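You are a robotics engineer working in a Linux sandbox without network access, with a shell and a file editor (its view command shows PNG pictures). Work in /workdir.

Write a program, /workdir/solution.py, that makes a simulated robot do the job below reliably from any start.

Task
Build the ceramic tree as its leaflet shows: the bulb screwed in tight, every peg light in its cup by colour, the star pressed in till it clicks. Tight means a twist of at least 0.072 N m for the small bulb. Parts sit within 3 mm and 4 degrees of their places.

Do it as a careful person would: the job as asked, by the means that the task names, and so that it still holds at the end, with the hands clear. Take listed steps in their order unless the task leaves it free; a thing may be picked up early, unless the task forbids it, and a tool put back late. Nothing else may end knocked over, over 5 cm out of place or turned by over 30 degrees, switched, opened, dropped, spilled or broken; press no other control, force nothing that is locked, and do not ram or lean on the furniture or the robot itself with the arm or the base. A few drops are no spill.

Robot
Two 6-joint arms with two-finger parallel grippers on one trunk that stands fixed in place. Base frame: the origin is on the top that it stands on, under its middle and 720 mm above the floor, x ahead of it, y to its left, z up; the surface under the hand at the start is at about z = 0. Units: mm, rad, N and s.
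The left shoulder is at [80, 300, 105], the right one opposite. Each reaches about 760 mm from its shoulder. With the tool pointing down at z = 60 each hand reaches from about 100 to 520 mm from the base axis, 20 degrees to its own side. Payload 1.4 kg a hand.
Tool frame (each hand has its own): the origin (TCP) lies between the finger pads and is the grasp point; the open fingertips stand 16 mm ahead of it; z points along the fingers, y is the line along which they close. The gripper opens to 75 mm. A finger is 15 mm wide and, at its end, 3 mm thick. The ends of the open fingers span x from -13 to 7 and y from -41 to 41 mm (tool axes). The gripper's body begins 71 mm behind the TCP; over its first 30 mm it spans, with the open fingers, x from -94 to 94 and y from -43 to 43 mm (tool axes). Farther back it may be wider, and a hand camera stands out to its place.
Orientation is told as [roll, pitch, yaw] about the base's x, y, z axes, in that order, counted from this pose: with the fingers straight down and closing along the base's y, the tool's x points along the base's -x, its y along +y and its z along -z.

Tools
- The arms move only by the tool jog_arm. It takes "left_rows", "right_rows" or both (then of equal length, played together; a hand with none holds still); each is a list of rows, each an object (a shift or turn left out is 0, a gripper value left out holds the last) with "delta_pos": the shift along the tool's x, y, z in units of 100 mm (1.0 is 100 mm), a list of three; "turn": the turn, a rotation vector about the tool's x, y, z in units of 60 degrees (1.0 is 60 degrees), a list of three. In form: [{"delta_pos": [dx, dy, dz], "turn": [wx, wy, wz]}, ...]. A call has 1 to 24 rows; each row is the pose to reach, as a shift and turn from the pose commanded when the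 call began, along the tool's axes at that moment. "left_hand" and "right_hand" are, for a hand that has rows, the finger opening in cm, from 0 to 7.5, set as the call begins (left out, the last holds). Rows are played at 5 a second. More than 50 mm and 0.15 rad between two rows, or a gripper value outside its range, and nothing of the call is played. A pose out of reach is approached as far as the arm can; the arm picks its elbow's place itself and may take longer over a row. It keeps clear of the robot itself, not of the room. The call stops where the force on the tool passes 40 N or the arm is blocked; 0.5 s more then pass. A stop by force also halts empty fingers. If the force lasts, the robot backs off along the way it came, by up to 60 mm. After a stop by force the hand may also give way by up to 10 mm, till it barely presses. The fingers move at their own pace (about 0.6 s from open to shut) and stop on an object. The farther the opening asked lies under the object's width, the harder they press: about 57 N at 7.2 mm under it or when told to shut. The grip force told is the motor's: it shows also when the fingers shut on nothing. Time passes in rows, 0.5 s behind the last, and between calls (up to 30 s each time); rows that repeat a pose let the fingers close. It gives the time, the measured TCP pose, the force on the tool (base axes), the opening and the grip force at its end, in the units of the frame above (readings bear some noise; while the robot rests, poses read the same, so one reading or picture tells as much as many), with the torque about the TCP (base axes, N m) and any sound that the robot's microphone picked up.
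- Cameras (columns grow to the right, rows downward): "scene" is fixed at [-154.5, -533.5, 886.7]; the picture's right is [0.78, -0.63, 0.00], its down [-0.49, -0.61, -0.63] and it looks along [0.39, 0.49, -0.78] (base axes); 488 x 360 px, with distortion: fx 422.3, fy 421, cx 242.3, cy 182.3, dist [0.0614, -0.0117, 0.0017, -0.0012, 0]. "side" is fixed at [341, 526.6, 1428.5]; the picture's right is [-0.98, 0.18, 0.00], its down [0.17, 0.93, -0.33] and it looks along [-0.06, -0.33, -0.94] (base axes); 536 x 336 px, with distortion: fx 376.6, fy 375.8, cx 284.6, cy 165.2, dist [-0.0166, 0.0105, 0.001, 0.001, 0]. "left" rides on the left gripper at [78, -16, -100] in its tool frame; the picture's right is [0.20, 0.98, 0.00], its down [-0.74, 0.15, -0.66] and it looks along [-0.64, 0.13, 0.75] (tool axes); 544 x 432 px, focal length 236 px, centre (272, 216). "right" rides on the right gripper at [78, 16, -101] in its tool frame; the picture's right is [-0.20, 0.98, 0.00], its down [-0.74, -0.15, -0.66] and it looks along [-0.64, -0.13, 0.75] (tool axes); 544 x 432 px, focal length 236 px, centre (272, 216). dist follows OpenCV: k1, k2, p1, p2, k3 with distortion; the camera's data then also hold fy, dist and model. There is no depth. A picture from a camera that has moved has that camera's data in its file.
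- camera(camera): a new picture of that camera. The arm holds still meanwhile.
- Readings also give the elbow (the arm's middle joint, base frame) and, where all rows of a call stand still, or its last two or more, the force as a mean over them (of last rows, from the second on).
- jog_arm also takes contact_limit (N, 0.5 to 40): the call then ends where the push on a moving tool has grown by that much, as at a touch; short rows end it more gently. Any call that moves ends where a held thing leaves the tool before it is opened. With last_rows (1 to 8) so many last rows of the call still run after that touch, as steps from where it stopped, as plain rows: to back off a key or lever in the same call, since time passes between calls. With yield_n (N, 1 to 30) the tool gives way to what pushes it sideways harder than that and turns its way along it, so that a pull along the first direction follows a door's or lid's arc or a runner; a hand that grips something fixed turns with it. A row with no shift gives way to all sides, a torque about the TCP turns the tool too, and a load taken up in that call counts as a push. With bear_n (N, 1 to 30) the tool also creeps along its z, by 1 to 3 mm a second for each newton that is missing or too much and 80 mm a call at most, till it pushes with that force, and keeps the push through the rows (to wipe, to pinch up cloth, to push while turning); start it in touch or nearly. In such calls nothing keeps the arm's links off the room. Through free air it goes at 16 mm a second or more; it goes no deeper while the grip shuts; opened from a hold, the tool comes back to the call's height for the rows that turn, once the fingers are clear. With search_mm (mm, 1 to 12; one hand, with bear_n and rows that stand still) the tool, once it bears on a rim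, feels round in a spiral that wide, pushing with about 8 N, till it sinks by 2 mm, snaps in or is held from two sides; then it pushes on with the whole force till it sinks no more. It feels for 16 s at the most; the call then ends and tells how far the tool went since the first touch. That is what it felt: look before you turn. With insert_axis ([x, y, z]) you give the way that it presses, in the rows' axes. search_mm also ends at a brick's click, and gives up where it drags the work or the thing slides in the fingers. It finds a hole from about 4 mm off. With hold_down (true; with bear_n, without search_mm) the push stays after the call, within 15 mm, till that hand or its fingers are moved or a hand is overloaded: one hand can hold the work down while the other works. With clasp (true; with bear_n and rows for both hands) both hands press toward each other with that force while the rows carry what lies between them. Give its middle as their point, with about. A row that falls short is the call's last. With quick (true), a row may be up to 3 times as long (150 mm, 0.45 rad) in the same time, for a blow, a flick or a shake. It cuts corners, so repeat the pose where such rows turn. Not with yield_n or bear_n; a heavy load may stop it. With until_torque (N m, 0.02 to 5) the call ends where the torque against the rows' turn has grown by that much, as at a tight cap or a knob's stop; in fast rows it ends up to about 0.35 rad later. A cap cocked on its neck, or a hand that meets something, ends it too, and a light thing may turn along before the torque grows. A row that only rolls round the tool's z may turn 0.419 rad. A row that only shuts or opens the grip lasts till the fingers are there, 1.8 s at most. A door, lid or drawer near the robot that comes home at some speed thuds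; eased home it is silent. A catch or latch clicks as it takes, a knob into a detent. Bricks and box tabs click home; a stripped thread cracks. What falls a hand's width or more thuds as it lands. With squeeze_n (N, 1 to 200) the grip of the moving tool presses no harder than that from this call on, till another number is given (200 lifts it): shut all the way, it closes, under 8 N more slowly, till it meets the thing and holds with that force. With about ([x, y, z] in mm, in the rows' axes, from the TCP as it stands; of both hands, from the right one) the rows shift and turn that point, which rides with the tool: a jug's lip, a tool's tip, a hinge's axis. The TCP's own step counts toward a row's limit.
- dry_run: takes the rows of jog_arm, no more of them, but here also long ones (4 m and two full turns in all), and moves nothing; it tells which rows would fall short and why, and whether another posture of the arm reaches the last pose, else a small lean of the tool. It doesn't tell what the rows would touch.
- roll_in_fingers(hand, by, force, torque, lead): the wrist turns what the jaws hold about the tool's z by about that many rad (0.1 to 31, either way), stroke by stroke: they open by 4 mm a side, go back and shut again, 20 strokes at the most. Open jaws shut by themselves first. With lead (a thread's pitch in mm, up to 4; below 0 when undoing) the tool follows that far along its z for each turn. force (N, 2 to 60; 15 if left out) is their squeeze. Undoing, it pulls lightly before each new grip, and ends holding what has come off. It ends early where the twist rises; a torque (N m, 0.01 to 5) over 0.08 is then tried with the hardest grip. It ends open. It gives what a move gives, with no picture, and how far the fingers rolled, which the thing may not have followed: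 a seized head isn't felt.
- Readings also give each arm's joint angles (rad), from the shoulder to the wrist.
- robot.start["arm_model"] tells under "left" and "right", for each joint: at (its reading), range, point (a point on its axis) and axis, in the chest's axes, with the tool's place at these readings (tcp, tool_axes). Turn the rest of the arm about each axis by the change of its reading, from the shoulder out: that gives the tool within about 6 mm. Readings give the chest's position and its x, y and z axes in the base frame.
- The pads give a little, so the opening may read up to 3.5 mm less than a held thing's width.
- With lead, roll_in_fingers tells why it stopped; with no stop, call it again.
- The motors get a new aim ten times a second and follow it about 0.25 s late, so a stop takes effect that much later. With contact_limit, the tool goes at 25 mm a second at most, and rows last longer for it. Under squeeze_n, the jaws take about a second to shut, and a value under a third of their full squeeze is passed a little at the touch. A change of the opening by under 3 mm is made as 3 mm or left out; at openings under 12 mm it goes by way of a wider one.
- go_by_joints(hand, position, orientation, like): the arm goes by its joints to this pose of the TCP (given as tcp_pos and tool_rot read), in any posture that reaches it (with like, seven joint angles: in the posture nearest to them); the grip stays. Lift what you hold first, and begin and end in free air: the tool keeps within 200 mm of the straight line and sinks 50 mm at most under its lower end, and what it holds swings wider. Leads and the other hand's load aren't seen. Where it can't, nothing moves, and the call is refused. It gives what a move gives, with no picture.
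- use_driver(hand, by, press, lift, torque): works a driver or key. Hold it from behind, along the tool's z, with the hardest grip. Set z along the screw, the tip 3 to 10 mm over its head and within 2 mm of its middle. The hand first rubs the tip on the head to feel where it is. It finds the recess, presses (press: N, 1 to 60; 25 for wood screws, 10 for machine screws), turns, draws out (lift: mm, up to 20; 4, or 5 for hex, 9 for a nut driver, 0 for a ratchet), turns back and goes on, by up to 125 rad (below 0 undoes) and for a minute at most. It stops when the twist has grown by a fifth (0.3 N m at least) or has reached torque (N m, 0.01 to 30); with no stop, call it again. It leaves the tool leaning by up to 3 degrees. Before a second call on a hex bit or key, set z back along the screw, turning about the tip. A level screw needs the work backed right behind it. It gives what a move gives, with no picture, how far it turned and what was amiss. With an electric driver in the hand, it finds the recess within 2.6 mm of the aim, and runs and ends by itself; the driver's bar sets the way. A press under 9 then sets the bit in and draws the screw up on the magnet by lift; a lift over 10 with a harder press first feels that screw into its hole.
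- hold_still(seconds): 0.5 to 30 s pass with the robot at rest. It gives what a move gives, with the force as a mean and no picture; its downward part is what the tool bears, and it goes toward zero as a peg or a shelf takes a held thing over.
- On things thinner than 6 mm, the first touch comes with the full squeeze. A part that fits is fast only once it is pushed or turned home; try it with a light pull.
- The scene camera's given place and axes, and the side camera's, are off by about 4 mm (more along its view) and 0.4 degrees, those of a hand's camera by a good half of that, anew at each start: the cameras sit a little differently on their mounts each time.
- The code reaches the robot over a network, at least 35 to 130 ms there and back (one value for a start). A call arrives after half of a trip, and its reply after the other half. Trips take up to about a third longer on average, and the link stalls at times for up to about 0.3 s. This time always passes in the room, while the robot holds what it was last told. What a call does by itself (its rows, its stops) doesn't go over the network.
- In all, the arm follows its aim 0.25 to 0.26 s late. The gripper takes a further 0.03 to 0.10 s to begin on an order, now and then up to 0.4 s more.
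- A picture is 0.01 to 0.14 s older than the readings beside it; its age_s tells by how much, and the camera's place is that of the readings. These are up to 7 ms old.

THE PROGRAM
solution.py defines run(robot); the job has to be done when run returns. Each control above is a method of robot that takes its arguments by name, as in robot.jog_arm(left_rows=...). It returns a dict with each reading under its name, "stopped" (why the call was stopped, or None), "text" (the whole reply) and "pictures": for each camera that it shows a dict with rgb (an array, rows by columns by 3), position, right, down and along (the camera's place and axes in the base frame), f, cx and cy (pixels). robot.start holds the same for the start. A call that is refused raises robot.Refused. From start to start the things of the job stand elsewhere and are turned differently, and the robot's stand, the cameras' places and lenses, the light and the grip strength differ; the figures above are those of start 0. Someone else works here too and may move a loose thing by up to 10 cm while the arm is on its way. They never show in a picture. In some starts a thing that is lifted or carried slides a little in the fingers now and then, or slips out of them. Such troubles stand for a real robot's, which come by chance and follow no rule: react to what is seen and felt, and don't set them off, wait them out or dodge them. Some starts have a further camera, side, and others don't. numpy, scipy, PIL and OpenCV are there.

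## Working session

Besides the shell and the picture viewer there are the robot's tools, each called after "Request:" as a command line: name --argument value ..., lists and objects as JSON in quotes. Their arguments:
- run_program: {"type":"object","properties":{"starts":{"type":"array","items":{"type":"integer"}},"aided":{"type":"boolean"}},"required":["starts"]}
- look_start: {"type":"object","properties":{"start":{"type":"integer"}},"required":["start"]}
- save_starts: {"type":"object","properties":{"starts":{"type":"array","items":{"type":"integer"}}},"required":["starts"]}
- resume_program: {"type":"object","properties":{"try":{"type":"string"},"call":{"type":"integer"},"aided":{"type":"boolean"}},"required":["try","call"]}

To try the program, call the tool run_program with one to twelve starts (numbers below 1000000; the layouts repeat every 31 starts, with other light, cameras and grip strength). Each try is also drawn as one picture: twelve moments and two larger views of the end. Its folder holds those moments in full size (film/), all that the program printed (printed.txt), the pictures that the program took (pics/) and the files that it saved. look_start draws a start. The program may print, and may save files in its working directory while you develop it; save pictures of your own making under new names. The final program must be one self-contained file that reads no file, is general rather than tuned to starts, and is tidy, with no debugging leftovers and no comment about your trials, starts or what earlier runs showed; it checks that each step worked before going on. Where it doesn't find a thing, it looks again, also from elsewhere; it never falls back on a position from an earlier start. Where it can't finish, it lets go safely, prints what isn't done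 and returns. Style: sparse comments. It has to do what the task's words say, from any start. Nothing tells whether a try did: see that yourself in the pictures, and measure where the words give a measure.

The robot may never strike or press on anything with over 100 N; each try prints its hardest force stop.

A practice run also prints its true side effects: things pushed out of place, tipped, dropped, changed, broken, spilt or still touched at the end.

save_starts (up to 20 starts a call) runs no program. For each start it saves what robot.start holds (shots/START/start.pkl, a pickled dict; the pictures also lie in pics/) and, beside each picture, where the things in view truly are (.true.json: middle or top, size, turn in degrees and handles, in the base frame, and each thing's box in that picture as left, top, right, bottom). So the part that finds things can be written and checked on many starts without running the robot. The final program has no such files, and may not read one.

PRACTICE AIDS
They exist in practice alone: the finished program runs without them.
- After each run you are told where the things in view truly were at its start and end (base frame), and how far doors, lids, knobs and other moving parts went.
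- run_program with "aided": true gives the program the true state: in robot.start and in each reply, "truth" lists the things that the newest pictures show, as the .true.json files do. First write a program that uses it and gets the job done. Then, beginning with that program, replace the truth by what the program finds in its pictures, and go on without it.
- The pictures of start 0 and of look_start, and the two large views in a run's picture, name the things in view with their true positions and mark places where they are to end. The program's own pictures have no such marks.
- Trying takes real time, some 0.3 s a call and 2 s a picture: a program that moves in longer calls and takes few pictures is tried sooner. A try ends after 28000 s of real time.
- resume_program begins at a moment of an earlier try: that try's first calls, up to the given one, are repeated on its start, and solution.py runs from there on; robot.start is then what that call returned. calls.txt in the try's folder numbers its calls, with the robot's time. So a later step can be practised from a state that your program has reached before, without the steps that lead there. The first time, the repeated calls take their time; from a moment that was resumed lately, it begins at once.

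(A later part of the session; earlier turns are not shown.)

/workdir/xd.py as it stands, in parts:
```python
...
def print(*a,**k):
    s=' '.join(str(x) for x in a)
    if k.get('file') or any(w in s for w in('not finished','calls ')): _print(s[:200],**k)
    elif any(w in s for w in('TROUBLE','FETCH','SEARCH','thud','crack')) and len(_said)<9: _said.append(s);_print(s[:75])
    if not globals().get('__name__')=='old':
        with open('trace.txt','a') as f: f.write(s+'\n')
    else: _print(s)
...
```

Request:
run_program --starts '[1244,1253,1254,1259,1260,1261,1262,1263,1264,1265]'

```text
start 1244: the program ran to its end; ended at 1336 s after 791 calls; force stops 0; side effects: none; picture: runs/025_start1244/film.png
truly, at the start (base frame, mm): large tree tier middle [436.0, 442.0, 43.0], turned 154.0 degrees; yellow peg light middle [307.0, -361.0, 27.0], turned 103.0 degrees; yellow peg light middle [337.0, -485.0, 27.0], turned -135.0 degrees; medium tree tier middle [417.0, -235.0, 41.0], turned -123.0 degrees; small tree tier middle [451.0, 120.0, 43.0], turned 56.0 degrees; small bulb middle [355.0, -410.0, 37.0], turned -90.0 degrees; yellow star middle [435.0, -410.0, 43.0], turned -90.0 degrees; tree work board middle [355.0, 245.0, 11.0], turned -90.0 degrees; tree parts board middle [375.0, -340.0, 13.0], turned -90.0 degrees; tree stand middle [295.0, 87.0, 33.0], turned -90.0 degrees; tree leaflet middle [640.0, 10.0, 133.0], turned -90.0 degrees
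truly, at the end (base frame, mm): large tree tier middle [293.0, 87.0, 73.0], turned 89.0 degrees; red peg light middle [366.0, 128.0, 69.0], turned -60.0 degrees; yellow peg light middle [221.0, 46.0, 69.0], turned 137.0 degrees; red peg light middle [221.0, 129.0, 69.0], turned 169.0 degrees; yellow peg light middle [294.0, 170.0, 69.0], turned -24.0 degrees; medium tree tier middle [295.0, 87.0, 121.0], turned -59.0 degrees; blue peg light middle [345.0, 117.0, 122.0], turned 35.0 degrees; small tree tier middle [294.0, 87.0, 169.0], turned 30.0 degrees; orange peg light middle [323.0, 104.0, 174.0], turned -122.0 degrees; small bulb middle [295.0, 87.0, 68.0], turned -30.0 degrees; yellow star middle [294.0, 87.0, 221.0], turned 90.0 degrees; tree parts board middle [375.0, -340.0, 13.0], turned -90.0 degrees; tree work board middle [355.0, 245.0, 11.0], turned -90.0 degrees; tree stand middle [295.0, 87.0, 33.0], turned -91.0 degrees

start 1253: the program ran to its end; ended at 1742 s after 1007 calls; force stops 0; side effects: none; picture: runs/025_start1253/film.png
truly, at the start (base frame, mm): large tree tier middle [424.0, 504.0, 43.0], turned 53.0 degrees; red peg light middle [265.0, 492.0, 27.0], turned -25.0 degrees; yellow peg light middle [298.0, -194.0, 27.0], turned -24.0 degrees; red peg light middle [270.0, 345.0, 29.0], turned -90.0 degrees; yellow peg light middle [346.0, -298.0, 27.0], turned 47.0 degrees; red peg light middle [305.0, 210.0, 27.0], turned -59.0 degrees; yellow peg light middle [357.0, -379.0, 27.0], turned -115.0 degrees; medium tree tier middle [411.0, -173.0, 41.0], turned 12.0 degrees; blue peg light middle [270.0, 425.0, 29.0], turned -90.0 degrees; blue peg light middle [231.0, -131.0, 17.0], turned 30.0 degrees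; blue peg light middle [295.0, 258.0, 27.0], turned 133.0 degrees; blue peg light middle [271.0, -282.0, 29.0], turned -88.0 degrees; small tree tier middle [467.0, -13.0, 33.0], turned -85.0 degrees; orange peg light middle [270.0, 385.0, 29.0], turned -90.0 degrees; orange peg light middle [270.0, -242.0, 29.0], turned -88.0 degrees; small bulb middle [402.0, -293.0, 21.0], turned 15.0 degrees
truly, at the end (base frame, mm): large tree tier middle [295.0, 137.0, 73.0], turned -30.0 degrees; yellow peg light middle [294.0, 220.0, 69.0], turned -56.0 degrees; red peg light middle [222.0, 178.0, 69.0], turned -131.0 degrees; yellow peg light middle [223.0, 95.0, 69.0], turned 84.0 degrees; red peg light middle [366.0, 179.0, 69.0], turned -17.0 degrees; medium tree tier middle [295.0, 138.0, 121.0], turned 30.0 degrees; blue peg light middle [345.0, 166.0, 122.0], turned -89.0 degrees; blue peg light middle [266.0, 188.0, 122.0], turned 83.0 degrees; blue peg light middle [244.0, 109.0, 122.0], turned -32.0 degrees; small tree tier middle [295.0, 138.0, 169.0], turned -92.0 degrees; orange peg light middle [324.0, 154.0, 174.0], turned -110.0 degrees; orange peg light middle [267.0, 156.0, 174.0], turned -31.0 degrees; orange peg light middle [294.0, 105.0, 174.0], turned 4.0 degrees; small bulb middle [295.0, 138.0, 68.0], turned 160.0 degrees; yellow star middle [295.0, 138.0, 221.0], turned 92.0 degrees; tree work board middle [355.0, 295.0, 11.0], turned -90.0 degrees

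start 1254: the program ran to its end; ended at 1499 s after 808 calls; force stops 0; side effects: none; picture: runs/025_start1254/film.png
truly, at the start (base frame, mm): large tree tier middle [429.0, 466.0, 43.0], turned -127.0 degrees; red peg light middle [214.0, 487.0, 27.0], turned -22.0 degrees; red peg light middle [220.0, 345.0, 29.0], turned -90.0 degrees; yellow peg light middle [217.0, -321.0, 29.0], turned -92.0 degrees; red peg light middle [173.0, 219.0, 27.0], turned 97.0 degrees; yellow peg light middle [266.0, -422.0, 27.0], turned 7.0 degrees; medium tree tier middle [355.0, -219.0, 41.0], turned -80.0 degrees; blue peg light middle [220.0, 425.0, 29.0], turned -90.0 degrees; blue peg light middle [241.0, -270.0, 27.0], turned 83.0 degrees; small tree tier middle [394.0, 204.0, 43.0], turned 6.0 degrees; orange peg light middle [220.0, -241.0, 29.0], turned -92.0 degrees; orange peg light middle [261.0, -378.0, 27.0], turned 3.0 degrees; small bulb middle [331.0, -340.0, 21.0], turned -169.0 degrees; yellow star middle [376.0, -360.0, 43.0], turned -92.0 degrees; tree parts board middle [318.0, -288.0, 13.0], turned -92.0 degrees; tree work board middle [305.0, 295.0, 11.0], turned -90.0 degrees
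truly, at the end (base frame, mm): large tree tier middle [245.0, 137.0, 73.0], turned 151.0 degrees; red peg light middle [172.0, 178.0, 69.0], turned -153.0 degrees; yellow peg light middle [244.0, 220.0, 69.0], turned -117.0 degrees; red peg light middle [246.0, 53.0, 69.0], turned 162.0 degrees; yellow peg light middle [173.0, 94.0, 69.0], turned -19.0 degrees; red peg light middle [317.0, 179.0, 69.0], turned -160.0 degrees; yellow peg light middle [317.0, 96.0, 69.0], turned 132.0 degrees; medium tree tier middle [244.0, 137.0, 121.0], turned -60.0 degrees; blue peg light middle [215.0, 187.0, 122.0], turned 155.0 degrees; blue peg light middle [274.0, 87.0, 122.0], turned -41.0 degrees; blue peg light middle [194.0, 108.0, 122.0], turned 132.0 degrees; small tree tier middle [244.0, 137.0, 169.0], turned 30.0 degrees; orange peg light middle [273.0, 154.0, 174.0], turned -141.0 degrees; orange peg light middle [216.0, 154.0, 174.0], turned -49.0 degrees; orange peg light middle [244.0, 104.0, 174.0], turned 79.0 degrees; small bulb middle [245.0, 137.0, 68.0], turned 166.0 degrees

start 1259: the program ran to its end; ended at 1554 s after 898 calls; force stops 0; side effects: none; picture: runs/025_start1259/film.png
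truly, at the start (base frame, mm): large tree tier middle [464.0, 417.0, 43.0], turned -24.0 degrees; yellow peg light middle [263.0, -276.0, 29.0], turned -87.0 degrees; red peg light middle [225.0, 270.0, 27.0], turned -85.0 degrees; yellow peg light middle [268.0, -395.0, 29.0], turned -87.0 degrees; red peg light middle [249.0, 166.0, 27.0], turned 60.0 degrees; yellow peg light middle [253.0, -473.0, 27.0], turned -163.0 degrees; medium tree tier middle [418.0, -288.0, 41.0], turned -61.0 degrees; blue peg light middle [310.0, -179.0, 17.0], turned 4.0 degrees; blue peg light middle [297.0, 242.0, 27.0], turned -108.0 degrees; blue peg light middle [266.0, -355.0, 29.0], turned -87.0 degrees; small tree tier middle [416.0, 39.0, 43.0], turned 12.0 degrees; orange peg light middle [307.0, 359.0, 27.0], turned 96.0 degrees; orange peg light middle [265.0, -315.0, 29.0], turned -87.0 degrees; orange peg light middle [304.0, -451.0, 27.0], turned 49.0 degrees; small bulb middle [392.0, -424.0, 21.0], turned -61.0 degrees; yellow star middle [430.0, -423.0, 43.0], turned -87.0 degrees
truly, at the end (base frame, mm): large tree tier middle [294.0, 86.0, 73.0], turned -90.0 degrees; red peg light middle [222.0, 129.0, 69.0], turned -173.0 degrees; yellow peg light middle [222.0, 45.0, 69.0], turned -48.0 degrees; red peg light middle [367.0, 128.0, 69.0], turned -64.0 degrees; yellow peg light middle [366.0, 44.0, 69.0], turned -61.0 degrees; red peg light middle [294.0, 2.0, 69.0], turned 36.0 degrees; yellow peg light middle [295.0, 170.0, 69.0], turned -93.0 degrees; medium tree tier middle [294.0, 88.0, 121.0], turned 30.0 degrees; blue peg light middle [345.0, 117.0, 122.0], turned -99.0 degrees; blue peg light middle [264.0, 138.0, 122.0], turned 10.0 degrees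; blue peg light middle [323.0, 38.0, 122.0], turned -167.0 degrees; blue peg light middle [244.0, 59.0, 122.0], turned -29.0 degrees; small tree tier middle [295.0, 87.0, 169.0], turned 30.0 degrees; orange peg light middle [295.0, 54.0, 174.0], turned 30.0 degrees; orange peg light middle [323.0, 104.0, 174.0], turned 102.0 degrees; small bulb middle [295.0, 87.0, 68.0], turned 148.0 degrees

start 1260: the program ran to its end; ended at 1467 s after 861 calls; force stops 0; side effects: none; picture: runs/025_start1260/film.png
truly, at the start (base frame, mm): large tree tier middle [407.0, 457.0, 43.0], turned 167.0 degrees; yellow peg light middle [275.0, -375.0, 29.0], turned -90.0 degrees; yellow peg light middle [319.0, -499.0, 17.0], turned -52.0 degrees; medium tree tier middle [410.0, -270.0, 41.0], turned -78.0 degrees; blue peg light middle [275.0, -335.0, 29.0], turned -90.0 degrees; small tree tier middle [465.0, 50.0, 43.0], turned 63.0 degrees; orange peg light middle [216.0, -431.0, 17.0], turned 146.0 degrees; small bulb middle [352.0, -458.0, 21.0], turned 119.0 degrees; yellow star middle [435.0, -410.0, 43.0], turned -90.0 degrees; tree work board middle [355.0, 245.0, 11.0], turned -90.0 degrees; tree parts board middle [375.0, -340.0, 13.0], turned -90.0 degrees; tree stand middle [295.0, 87.0, 33.0], turned -90.0 degrees; tree leaflet middle [640.0, 10.0, 133.0], turned -90.0 degrees
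truly, at the end (base frame, mm): large tree tier middle [294.0, 88.0, 73.0], turned 90.0 degrees; red peg light middle [366.0, 129.0, 69.0], turned -90.0 degrees; red peg light middle [221.0, 129.0, 69.0], turned -120.0 degrees; yellow peg light middle [221.0, 46.0, 69.0], turned -40.0 degrees; yellow peg light middle [294.0, 172.0, 69.0], turned 116.0 degrees; medium tree tier middle [294.0, 89.0, 121.0], turned -60.0 degrees; blue peg light middle [265.0, 139.0, 122.0], turned -120.0 degrees; blue peg light middle [345.0, 118.0, 122.0], turned 86.0 degrees; small tree tier middle [295.0, 88.0, 169.0], turned 32.0 degrees; orange peg light middle [266.0, 104.0, 174.0], turned -136.0 degrees; orange peg light middle [324.0, 106.0, 174.0], turned -31.0 degrees; orange peg light middle [296.0, 55.0, 174.0], turned -130.0 degrees; small bulb middle [294.0, 88.0, 68.0], turned -75.0 degrees; yellow star middle [295.0, 88.0, 221.0], turned 92.0 degrees; tree parts board middle [375.0, -340.0, 13.0], turned -90.0 degrees; tree work board middle [355.0, 245.0, 11.0], turned -90.0 degrees

start 1261: the program ran to its end; ended at 1416 s after 806 calls; force stops 0; side effects: none; picture: runs/025_start1261/film.png
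truly, at the start (base frame, mm): large tree tier middle [491.0, 372.0, 43.0], turned 148.0 degrees; red peg light middle [299.0, 437.0, 27.0], turned -85.0 degrees; yellow peg light middle [243.0, -241.0, 27.0], turned 146.0 degrees; yellow peg light middle [338.0, -403.0, 27.0], turned -39.0 degrees; red peg light middle [276.0, 158.0, 27.0], turned 3.0 degrees; yellow peg light middle [231.0, -503.0, 27.0], turned -136.0 degrees; medium tree tier middle [394.0, -247.0, 41.0], turned -86.0 degrees; blue peg light middle [306.0, 395.0, 27.0], turned -132.0 degrees; blue peg light middle [211.0, 223.0, 27.0], turned 164.0 degrees; blue peg light middle [309.0, -346.0, 27.0], turned -38.0 degrees; small tree tier middle [434.0, 70.0, 43.0], turned 110.0 degrees; orange peg light middle [312.0, 349.0, 27.0], turned 74.0 degrees; orange peg light middle [273.0, -317.0, 29.0], turned -92.0 degrees; orange peg light middle [241.0, -454.0, 27.0], turned 149.0 degrees; small bulb middle [376.0, -397.0, 21.0], turned 132.0 degrees; yellow star middle [429.0, -437.0, 43.0], turned -92.0 degrees
truly, at the end (base frame, mm): large tree tier middle [294.0, 88.0, 73.0], turned 90.0 degrees; red peg light middle [293.0, 5.0, 69.0], turned 151.0 degrees; yellow peg light middle [366.0, 46.0, 69.0], turned 143.0 degrees; red peg light middle [366.0, 130.0, 69.0], turned -60.0 degrees; yellow peg light middle [221.0, 47.0, 69.0], turned 68.0 degrees; red peg light middle [222.0, 130.0, 69.0], turned -33.0 degrees; medium tree tier middle [296.0, 88.0, 121.0], turned -60.0 degrees; blue peg light middle [345.0, 117.0, 122.0], turned -157.0 degrees; blue peg light middle [266.0, 138.0, 122.0], turned 150.0 degrees; blue peg light middle [325.0, 38.0, 122.0], turned 95.0 degrees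; blue peg light middle [245.0, 58.0, 122.0], turned 22.0 degrees; small tree tier middle [296.0, 86.0, 169.0], turned 150.0 degrees; orange peg light middle [267.0, 103.0, 174.0], turned 36.0 degrees; orange peg light middle [296.0, 53.0, 174.0], turned -126.0 degrees; small bulb middle [295.0, 87.0, 68.0], turned 170.0 degrees; yellow star middle [296.0, 86.0, 221.0], turned 91.0 degrees

start 1262: the program ran to its end; ended at 1453 s after 817 calls; force stops 0; side effects: none; picture: runs/025_start1262/film.png
truly, at the start (base frame, mm): large tree tier middle [479.0, 397.0, 43.0], turned 171.0 degrees; red peg light middle [251.0, 497.0, 6.0], turned -16.0 degrees; red peg light middle [270.0, 295.0, 29.0], turned -90.0 degrees; red peg light middle [315.0, 186.0, 27.0], turned 141.0 degrees; medium tree tier middle [404.0, -254.0, 41.0], turned 94.0 degrees; blue peg light middle [270.0, 375.0, 29.0], turned -90.0 degrees; blue peg light middle [209.0, 204.0, 27.0], turned 78.0 degrees; blue peg light middle [318.0, -336.0, 16.0], turned -91.0 degrees; small tree tier middle [429.0, 36.0, 43.0], turned -1.0 degrees; orange peg light middle [270.0, 335.0, 29.0], turned -90.0 degrees; small bulb middle [327.0, -418.0, 21.0], turned -24.0 degrees; yellow star middle [435.0, -410.0, 43.0], turned -90.0 degrees; tree work board middle [355.0, 245.0, 11.0], turned -90.0 degrees; tree parts board middle [375.0, -340.0, 13.0], turned -90.0 degrees; tree stand middle [295.0, 87.0, 33.0], turned -90.0 degrees; tree leaflet middle [639.0, -32.0, 133.0], turned -91.0 degrees
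truly, at the end (base frame, mm): large tree tier middle [295.0, 85.0, 73.0], turned 89.0 degrees; red peg light middle [368.0, 126.0, 69.0], turned -119.0 degrees; yellow peg light middle [296.0, 169.0, 69.0], turned 34.0 degrees; red peg light middle [223.0, 128.0, 69.0], turned -121.0 degrees; yellow peg light middle [222.0, 45.0, 69.0], turned -42.0 degrees; medium tree tier middle [295.0, 87.0, 121.0], turned 121.0 degrees; blue peg light middle [265.0, 137.0, 122.0], turned -151.0 degrees; blue peg light middle [345.0, 116.0, 122.0], turned 80.0 degrees; blue peg light middle [245.0, 57.0, 122.0], turned -31.0 degrees; small tree tier middle [294.0, 85.0, 169.0], turned 31.0 degrees; orange peg light middle [323.0, 102.0, 174.0], turned -30.0 degrees; small bulb middle [295.0, 87.0, 68.0], turned 135.0 degrees; yellow star middle [294.0, 85.0, 221.0], turned 92.0 degrees; tree parts board middle [375.0, -340.0, 13.0], turned -90.0 degrees; tree work board middle [355.0, 245.0, 11.0], turned -90.0 degrees; tree stand middle [295.0, 87.0, 33.0], turned -91.0 degrees

start 1263: the program ran to its end; ended at 1517 s after 887 calls; force stops 0; side effects: none; picture: runs/025_start1263/film.png
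truly, at the start (base frame, mm): large tree tier middle [445.0, 431.0, 43.0], turned 125.0 degrees; yellow peg light middle [261.0, -259.0, 29.0], turned -88.0 degrees; yellow peg light middle [314.0, -413.0, 27.0], turned -94.0 degrees; yellow peg light middle [287.0, -518.0, 6.0], turned -174.0 degrees; medium tree tier middle [397.0, -269.0, 41.0], turned -76.0 degrees; blue peg light middle [329.0, 242.0, 27.0], turned 125.0 degrees; blue peg light middle [264.0, -339.0, 29.0], turned -88.0 degrees; small tree tier middle [442.0, 88.0, 43.0], turned 152.0 degrees; orange peg light middle [263.0, -299.0, 29.0], turned -88.0 degrees; orange peg light middle [312.0, -441.0, 27.0], turned 10.0 degrees; small bulb middle [347.0, -411.0, 37.0], turned -88.0 degrees; yellow star middle [427.0, -408.0, 43.0], turned -88.0 degrees; tree work board middle [355.0, 245.0, 11.0], turned -90.0 degrees; tree parts board middle [364.0, -340.0, 13.0], turned -88.0 degrees; tree stand middle [295.0, 87.0, 33.0], turned -90.0 degrees; tree leaflet middle [642.0, 12.0, 133.0], turned -89.0 degrees
truly, at the end (base frame, mm): large tree tier middle [296.0, 86.0, 73.0], turned 90.0 degrees; red peg light middle [223.0, 127.0, 69.0], turned -145.0 degrees; yellow peg light middle [224.0, 44.0, 69.0], turned -70.0 degrees; yellow peg light middle [295.0, 169.0, 69.0], turned -18.0 degrees; red peg light middle [368.0, 128.0, 69.0], turned 2.0 degrees; yellow peg light middle [368.0, 45.0, 69.0], turned 31.0 degrees; medium tree tier middle [296.0, 85.0, 121.0], turned -60.0 degrees; blue peg light middle [267.0, 135.0, 122.0], turned -169.0 degrees; blue peg light middle [346.0, 114.0, 122.0], turned -159.0 degrees; blue peg light middle [324.0, 35.0, 122.0], turned 75.0 degrees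; blue peg light middle [245.0, 56.0, 122.0], turned -21.0 degrees; small tree tier middle [296.0, 85.0, 169.0], turned 146.0 degrees; orange peg light middle [268.0, 104.0, 174.0], turned -142.0 degrees; orange peg light middle [327.0, 104.0, 176.0], turned -34.0 degrees; orange peg light middle [295.0, 57.0, 176.0], turned 112.0 degrees; small bulb middle [295.0, 87.0, 68.0], turned -21.0 degrees

start 1264: the program ran to its end; ended at 1478 s after 848 calls; force stops 0; side effects: none; picture: runs/025_start1264/film.png
truly, at the start (base frame, mm): large tree tier middle [456.0, 403.0, 43.0], turned -124.0 degrees; red peg light middle [273.0, 447.0, 27.0], turned -51.0 degrees; yellow peg light middle [188.0, -226.0, 6.0], turned 77.0 degrees; yellow peg light middle [275.0, -375.0, 29.0], turned -90.0 degrees; red peg light middle [275.0, 178.0, 27.0], turned 10.0 degrees; yellow peg light middle [311.0, -455.0, 27.0], turned -59.0 degrees; medium tree tier middle [511.0, -296.0, 41.0], turned -91.0 degrees; blue peg light middle [302.0, 380.0, 27.0], turned -93.0 degrees; blue peg light middle [188.0, 246.0, 17.0], turned -15.0 degrees; blue peg light middle [275.0, -335.0, 29.0], turned -90.0 degrees; small tree tier middle [464.0, 130.0, 43.0], turned -109.0 degrees; orange peg light middle [275.0, -295.0, 29.0], turned -90.0 degrees; orange peg light middle [167.0, -432.0, 6.0], turned 88.0 degrees; small bulb middle [386.0, -385.0, 21.0], turned -142.0 degrees; yellow star middle [435.0, -410.0, 43.0], turned -90.0 degrees; tree work board middle [355.0, 245.0, 11.0], turned -90.0 degrees
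truly, at the end (base frame, mm): large tree tier middle [294.0, 87.0, 73.0], turned 151.0 degrees; red peg light middle [296.0, 3.0, 69.0], turned 140.0 degrees; yellow peg light middle [368.0, 46.0, 69.0], turned 173.0 degrees; red peg light middle [221.0, 127.0, 69.0], turned -119.0 degrees; yellow peg light middle [223.0, 44.0, 69.0], turned -41.0 degrees; red peg light middle [366.0, 129.0, 69.0], turned 81.0 degrees; medium tree tier middle [295.0, 87.0, 121.0], turned -60.0 degrees; blue peg light middle [346.0, 115.0, 122.0], turned -84.0 degrees; blue peg light middle [324.0, 36.0, 122.0], turned -139.0 degrees; blue peg light middle [266.0, 137.0, 122.0], turned -86.0 degrees; blue peg light middle [245.0, 58.0, 122.0], turned -42.0 degrees; small tree tier middle [294.0, 86.0, 169.0], turned -91.0 degrees; orange peg light middle [266.0, 103.0, 174.0], turned -139.0 degrees; orange peg light middle [323.0, 102.0, 174.0], turned -42.0 degrees; orange peg light middle [294.0, 52.0, 174.0], turned 25.0 degrees; small bulb middle [295.0, 87.0, 68.0], turned -96.0 degrees

start 1265: the program ran to its end; ended at 1432 s after 837 calls; force stops 0; side effects: none; picture: runs/025_start1265/film.png
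truly, at the start (base frame, mm): large tree tier middle [473.0, 388.0, 43.0], turned 170.0 degrees; red peg light middle [305.0, 424.0, 27.0], turned 89.0 degrees; yellow peg light middle [166.0, -235.0, 6.0], turned -50.0 degrees; red peg light middle [189.0, 258.0, 17.0], turned -161.0 degrees; yellow peg light middle [309.0, -402.0, 27.0], turned -117.0 degrees; red peg light middle [313.0, 202.0, 27.0], turned 60.0 degrees; yellow peg light middle [259.0, -504.0, 17.0], turned 94.0 degrees; medium tree tier middle [403.0, -250.0, 41.0], turned 6.0 degrees; blue peg light middle [270.0, 375.0, 29.0], turned -90.0 degrees; blue peg light middle [215.0, -176.0, 17.0], turned -138.0 degrees; blue peg light middle [231.0, 239.0, 27.0], turned 56.0 degrees; blue peg light middle [269.0, -340.0, 29.0], turned -91.0 degrees; small tree tier middle [448.0, 113.0, 43.0], turned -3.0 degrees; orange peg light middle [306.0, 345.0, 27.0], turned 32.0 degrees; orange peg light middle [270.0, -300.0, 29.0], turned -91.0 degrees; orange peg light middle [239.0, -430.0, 27.0], turned 78.0 degrees
truly, at the end (base frame, mm): large tree tier middle [294.0, 87.0, 73.0], turned 90.0 degrees; red peg light middle [366.0, 128.0, 69.0], turned 86.0 degrees; yellow peg light middle [366.0, 45.0, 69.0], turned 140.0 degrees; red peg light middle [294.0, 4.0, 69.0], turned 96.0 degrees; yellow peg light middle [221.0, 46.0, 69.0], turned -66.0 degrees; red peg light middle [221.0, 129.0, 69.0], turned -50.0 degrees; yellow peg light middle [294.0, 171.0, 69.0], turned -109.0 degrees; medium tree tier middle [294.0, 87.0, 121.0], turned 31.0 degrees; blue peg light middle [265.0, 137.0, 122.0], turned -170.0 degrees; blue peg light middle [324.0, 36.0, 122.0], turned -111.0 degrees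; blue peg light middle [344.0, 116.0, 122.0], turned 53.0 degrees; small tree tier middle [296.0, 86.0, 169.0], turned 30.0 degrees; orange peg light middle [267.0, 102.0, 174.0], turned -7.0 degrees; orange peg light middle [324.0, 102.0, 174.0], turned -45.0 degrees; orange peg light middle [295.0, 52.0, 174.0], turned 175.0 degrees; small bulb middle [295.0, 87.0, 68.0], turned 155.0 degrees
```

```bash
cd /workdir; ls runs/025_start1263 runs/025_start1263/film; cat runs/025_start*/printed.txt; python3 -c "
import cv2;print(cv2.imread('runs/025_start1263/film.png').shape)"; ls runs/025_start1263/pics | tail -4; tail -3 runs/025_start1263/calls.txt
```

```text
runs/025_start1263:
calls.txt
film
film.png
pics
printed.txt
solution.py

runs/025_start1263/film:
00_0s.png
01_39s.png
02_92s.png
03_164s.png
04_232s.png
05_374s.png
06_514s.png
07_786s.png
08_920s.png
09_1079s.png
10_1329s.png
11_1517s.png
(1000, 1280, 3)
944_left.json
944_left.png
946_left.json
946_left.png
885 1512.3 s jog_arm
886 1512.4 s camera
887 1517.3 s jog_arm
```

View /workdir/runs/025_start1263/film.png

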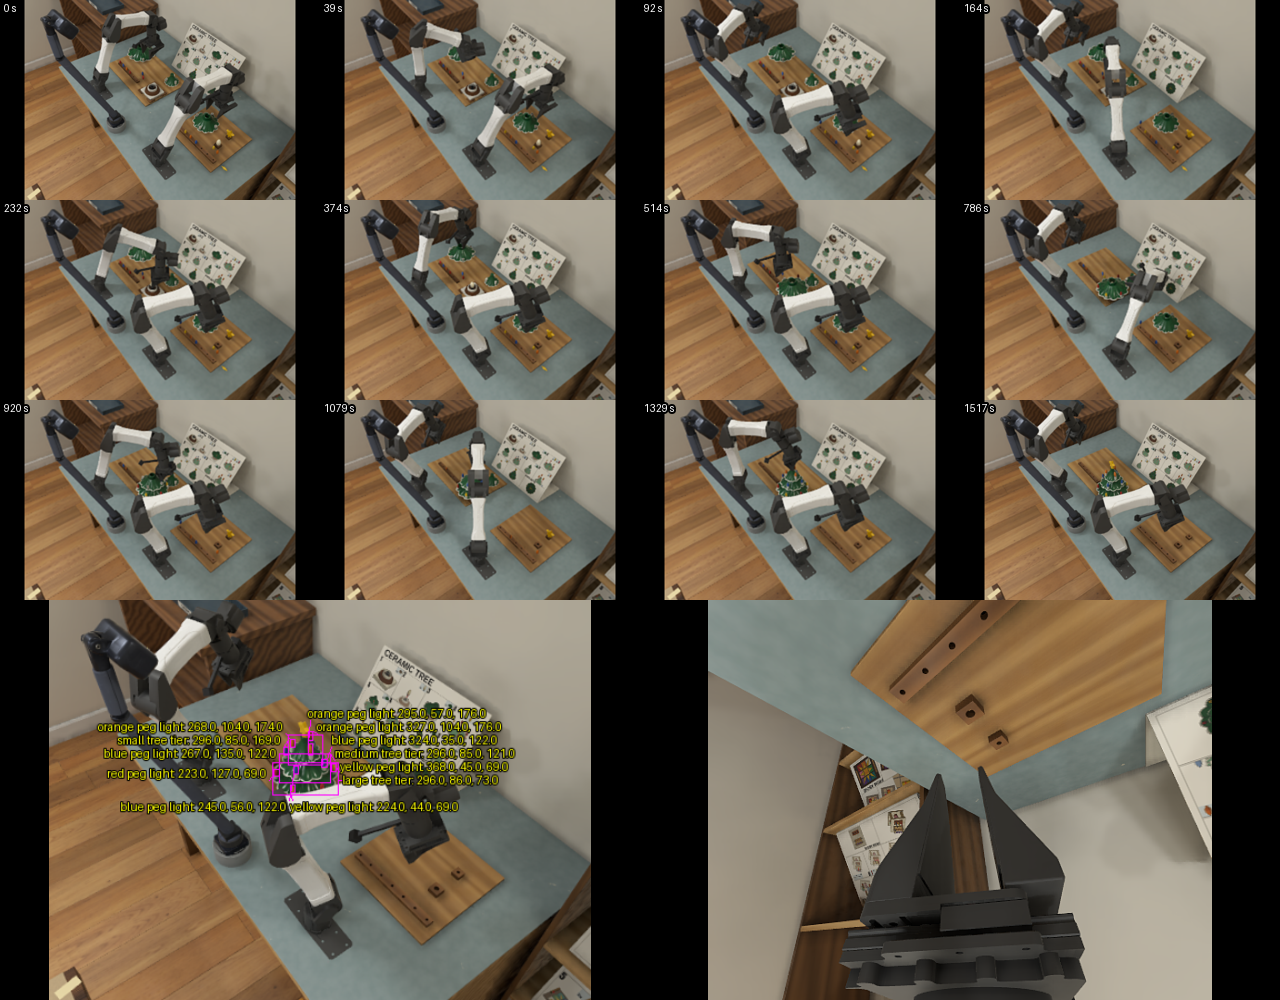

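```bash
cd /workdir; md5sum solution.py final_025.py; ls runs | tail -15; ls runs/025_start1263; ls runs/025_start1263/pics | tail -20; ls runs/025_start1263/film
```

```text
5705f1333a71ec457fe7ee0434bda4ca  solution.py
5705f1333a71ec457fe7ee0434bda4ca  final_025.py
024_start105
024_start109
024_start119
024_start141
024_start96
025_start1244
025_start1253
025_start1254
025_start1259
025_start1260
025_start1261
025_start1262
025_start1263
025_start1264
025_start1265
calls.txt
film
film.png
pics
printed.txt
solution.py
860_right.json
860_right.png
865_right.json
865_right.png
871_right.json
871_right.png
931_right.json
931_right.png
936_right.json
936_right.png
937_right.json
937_right.png
939_right.json
939_right.png
942_left.json
942_left.png
944_left.json
944_left.png
946_left.json
946_left.png
00_0s.png
01_39s.png
02_92s.png
03_164s.png
04_232s.png
05_374s.png
06_514s.png
07_786s.png
08_920s.png
09_1079s.png
10_1329s.png
11_1517s.png
```

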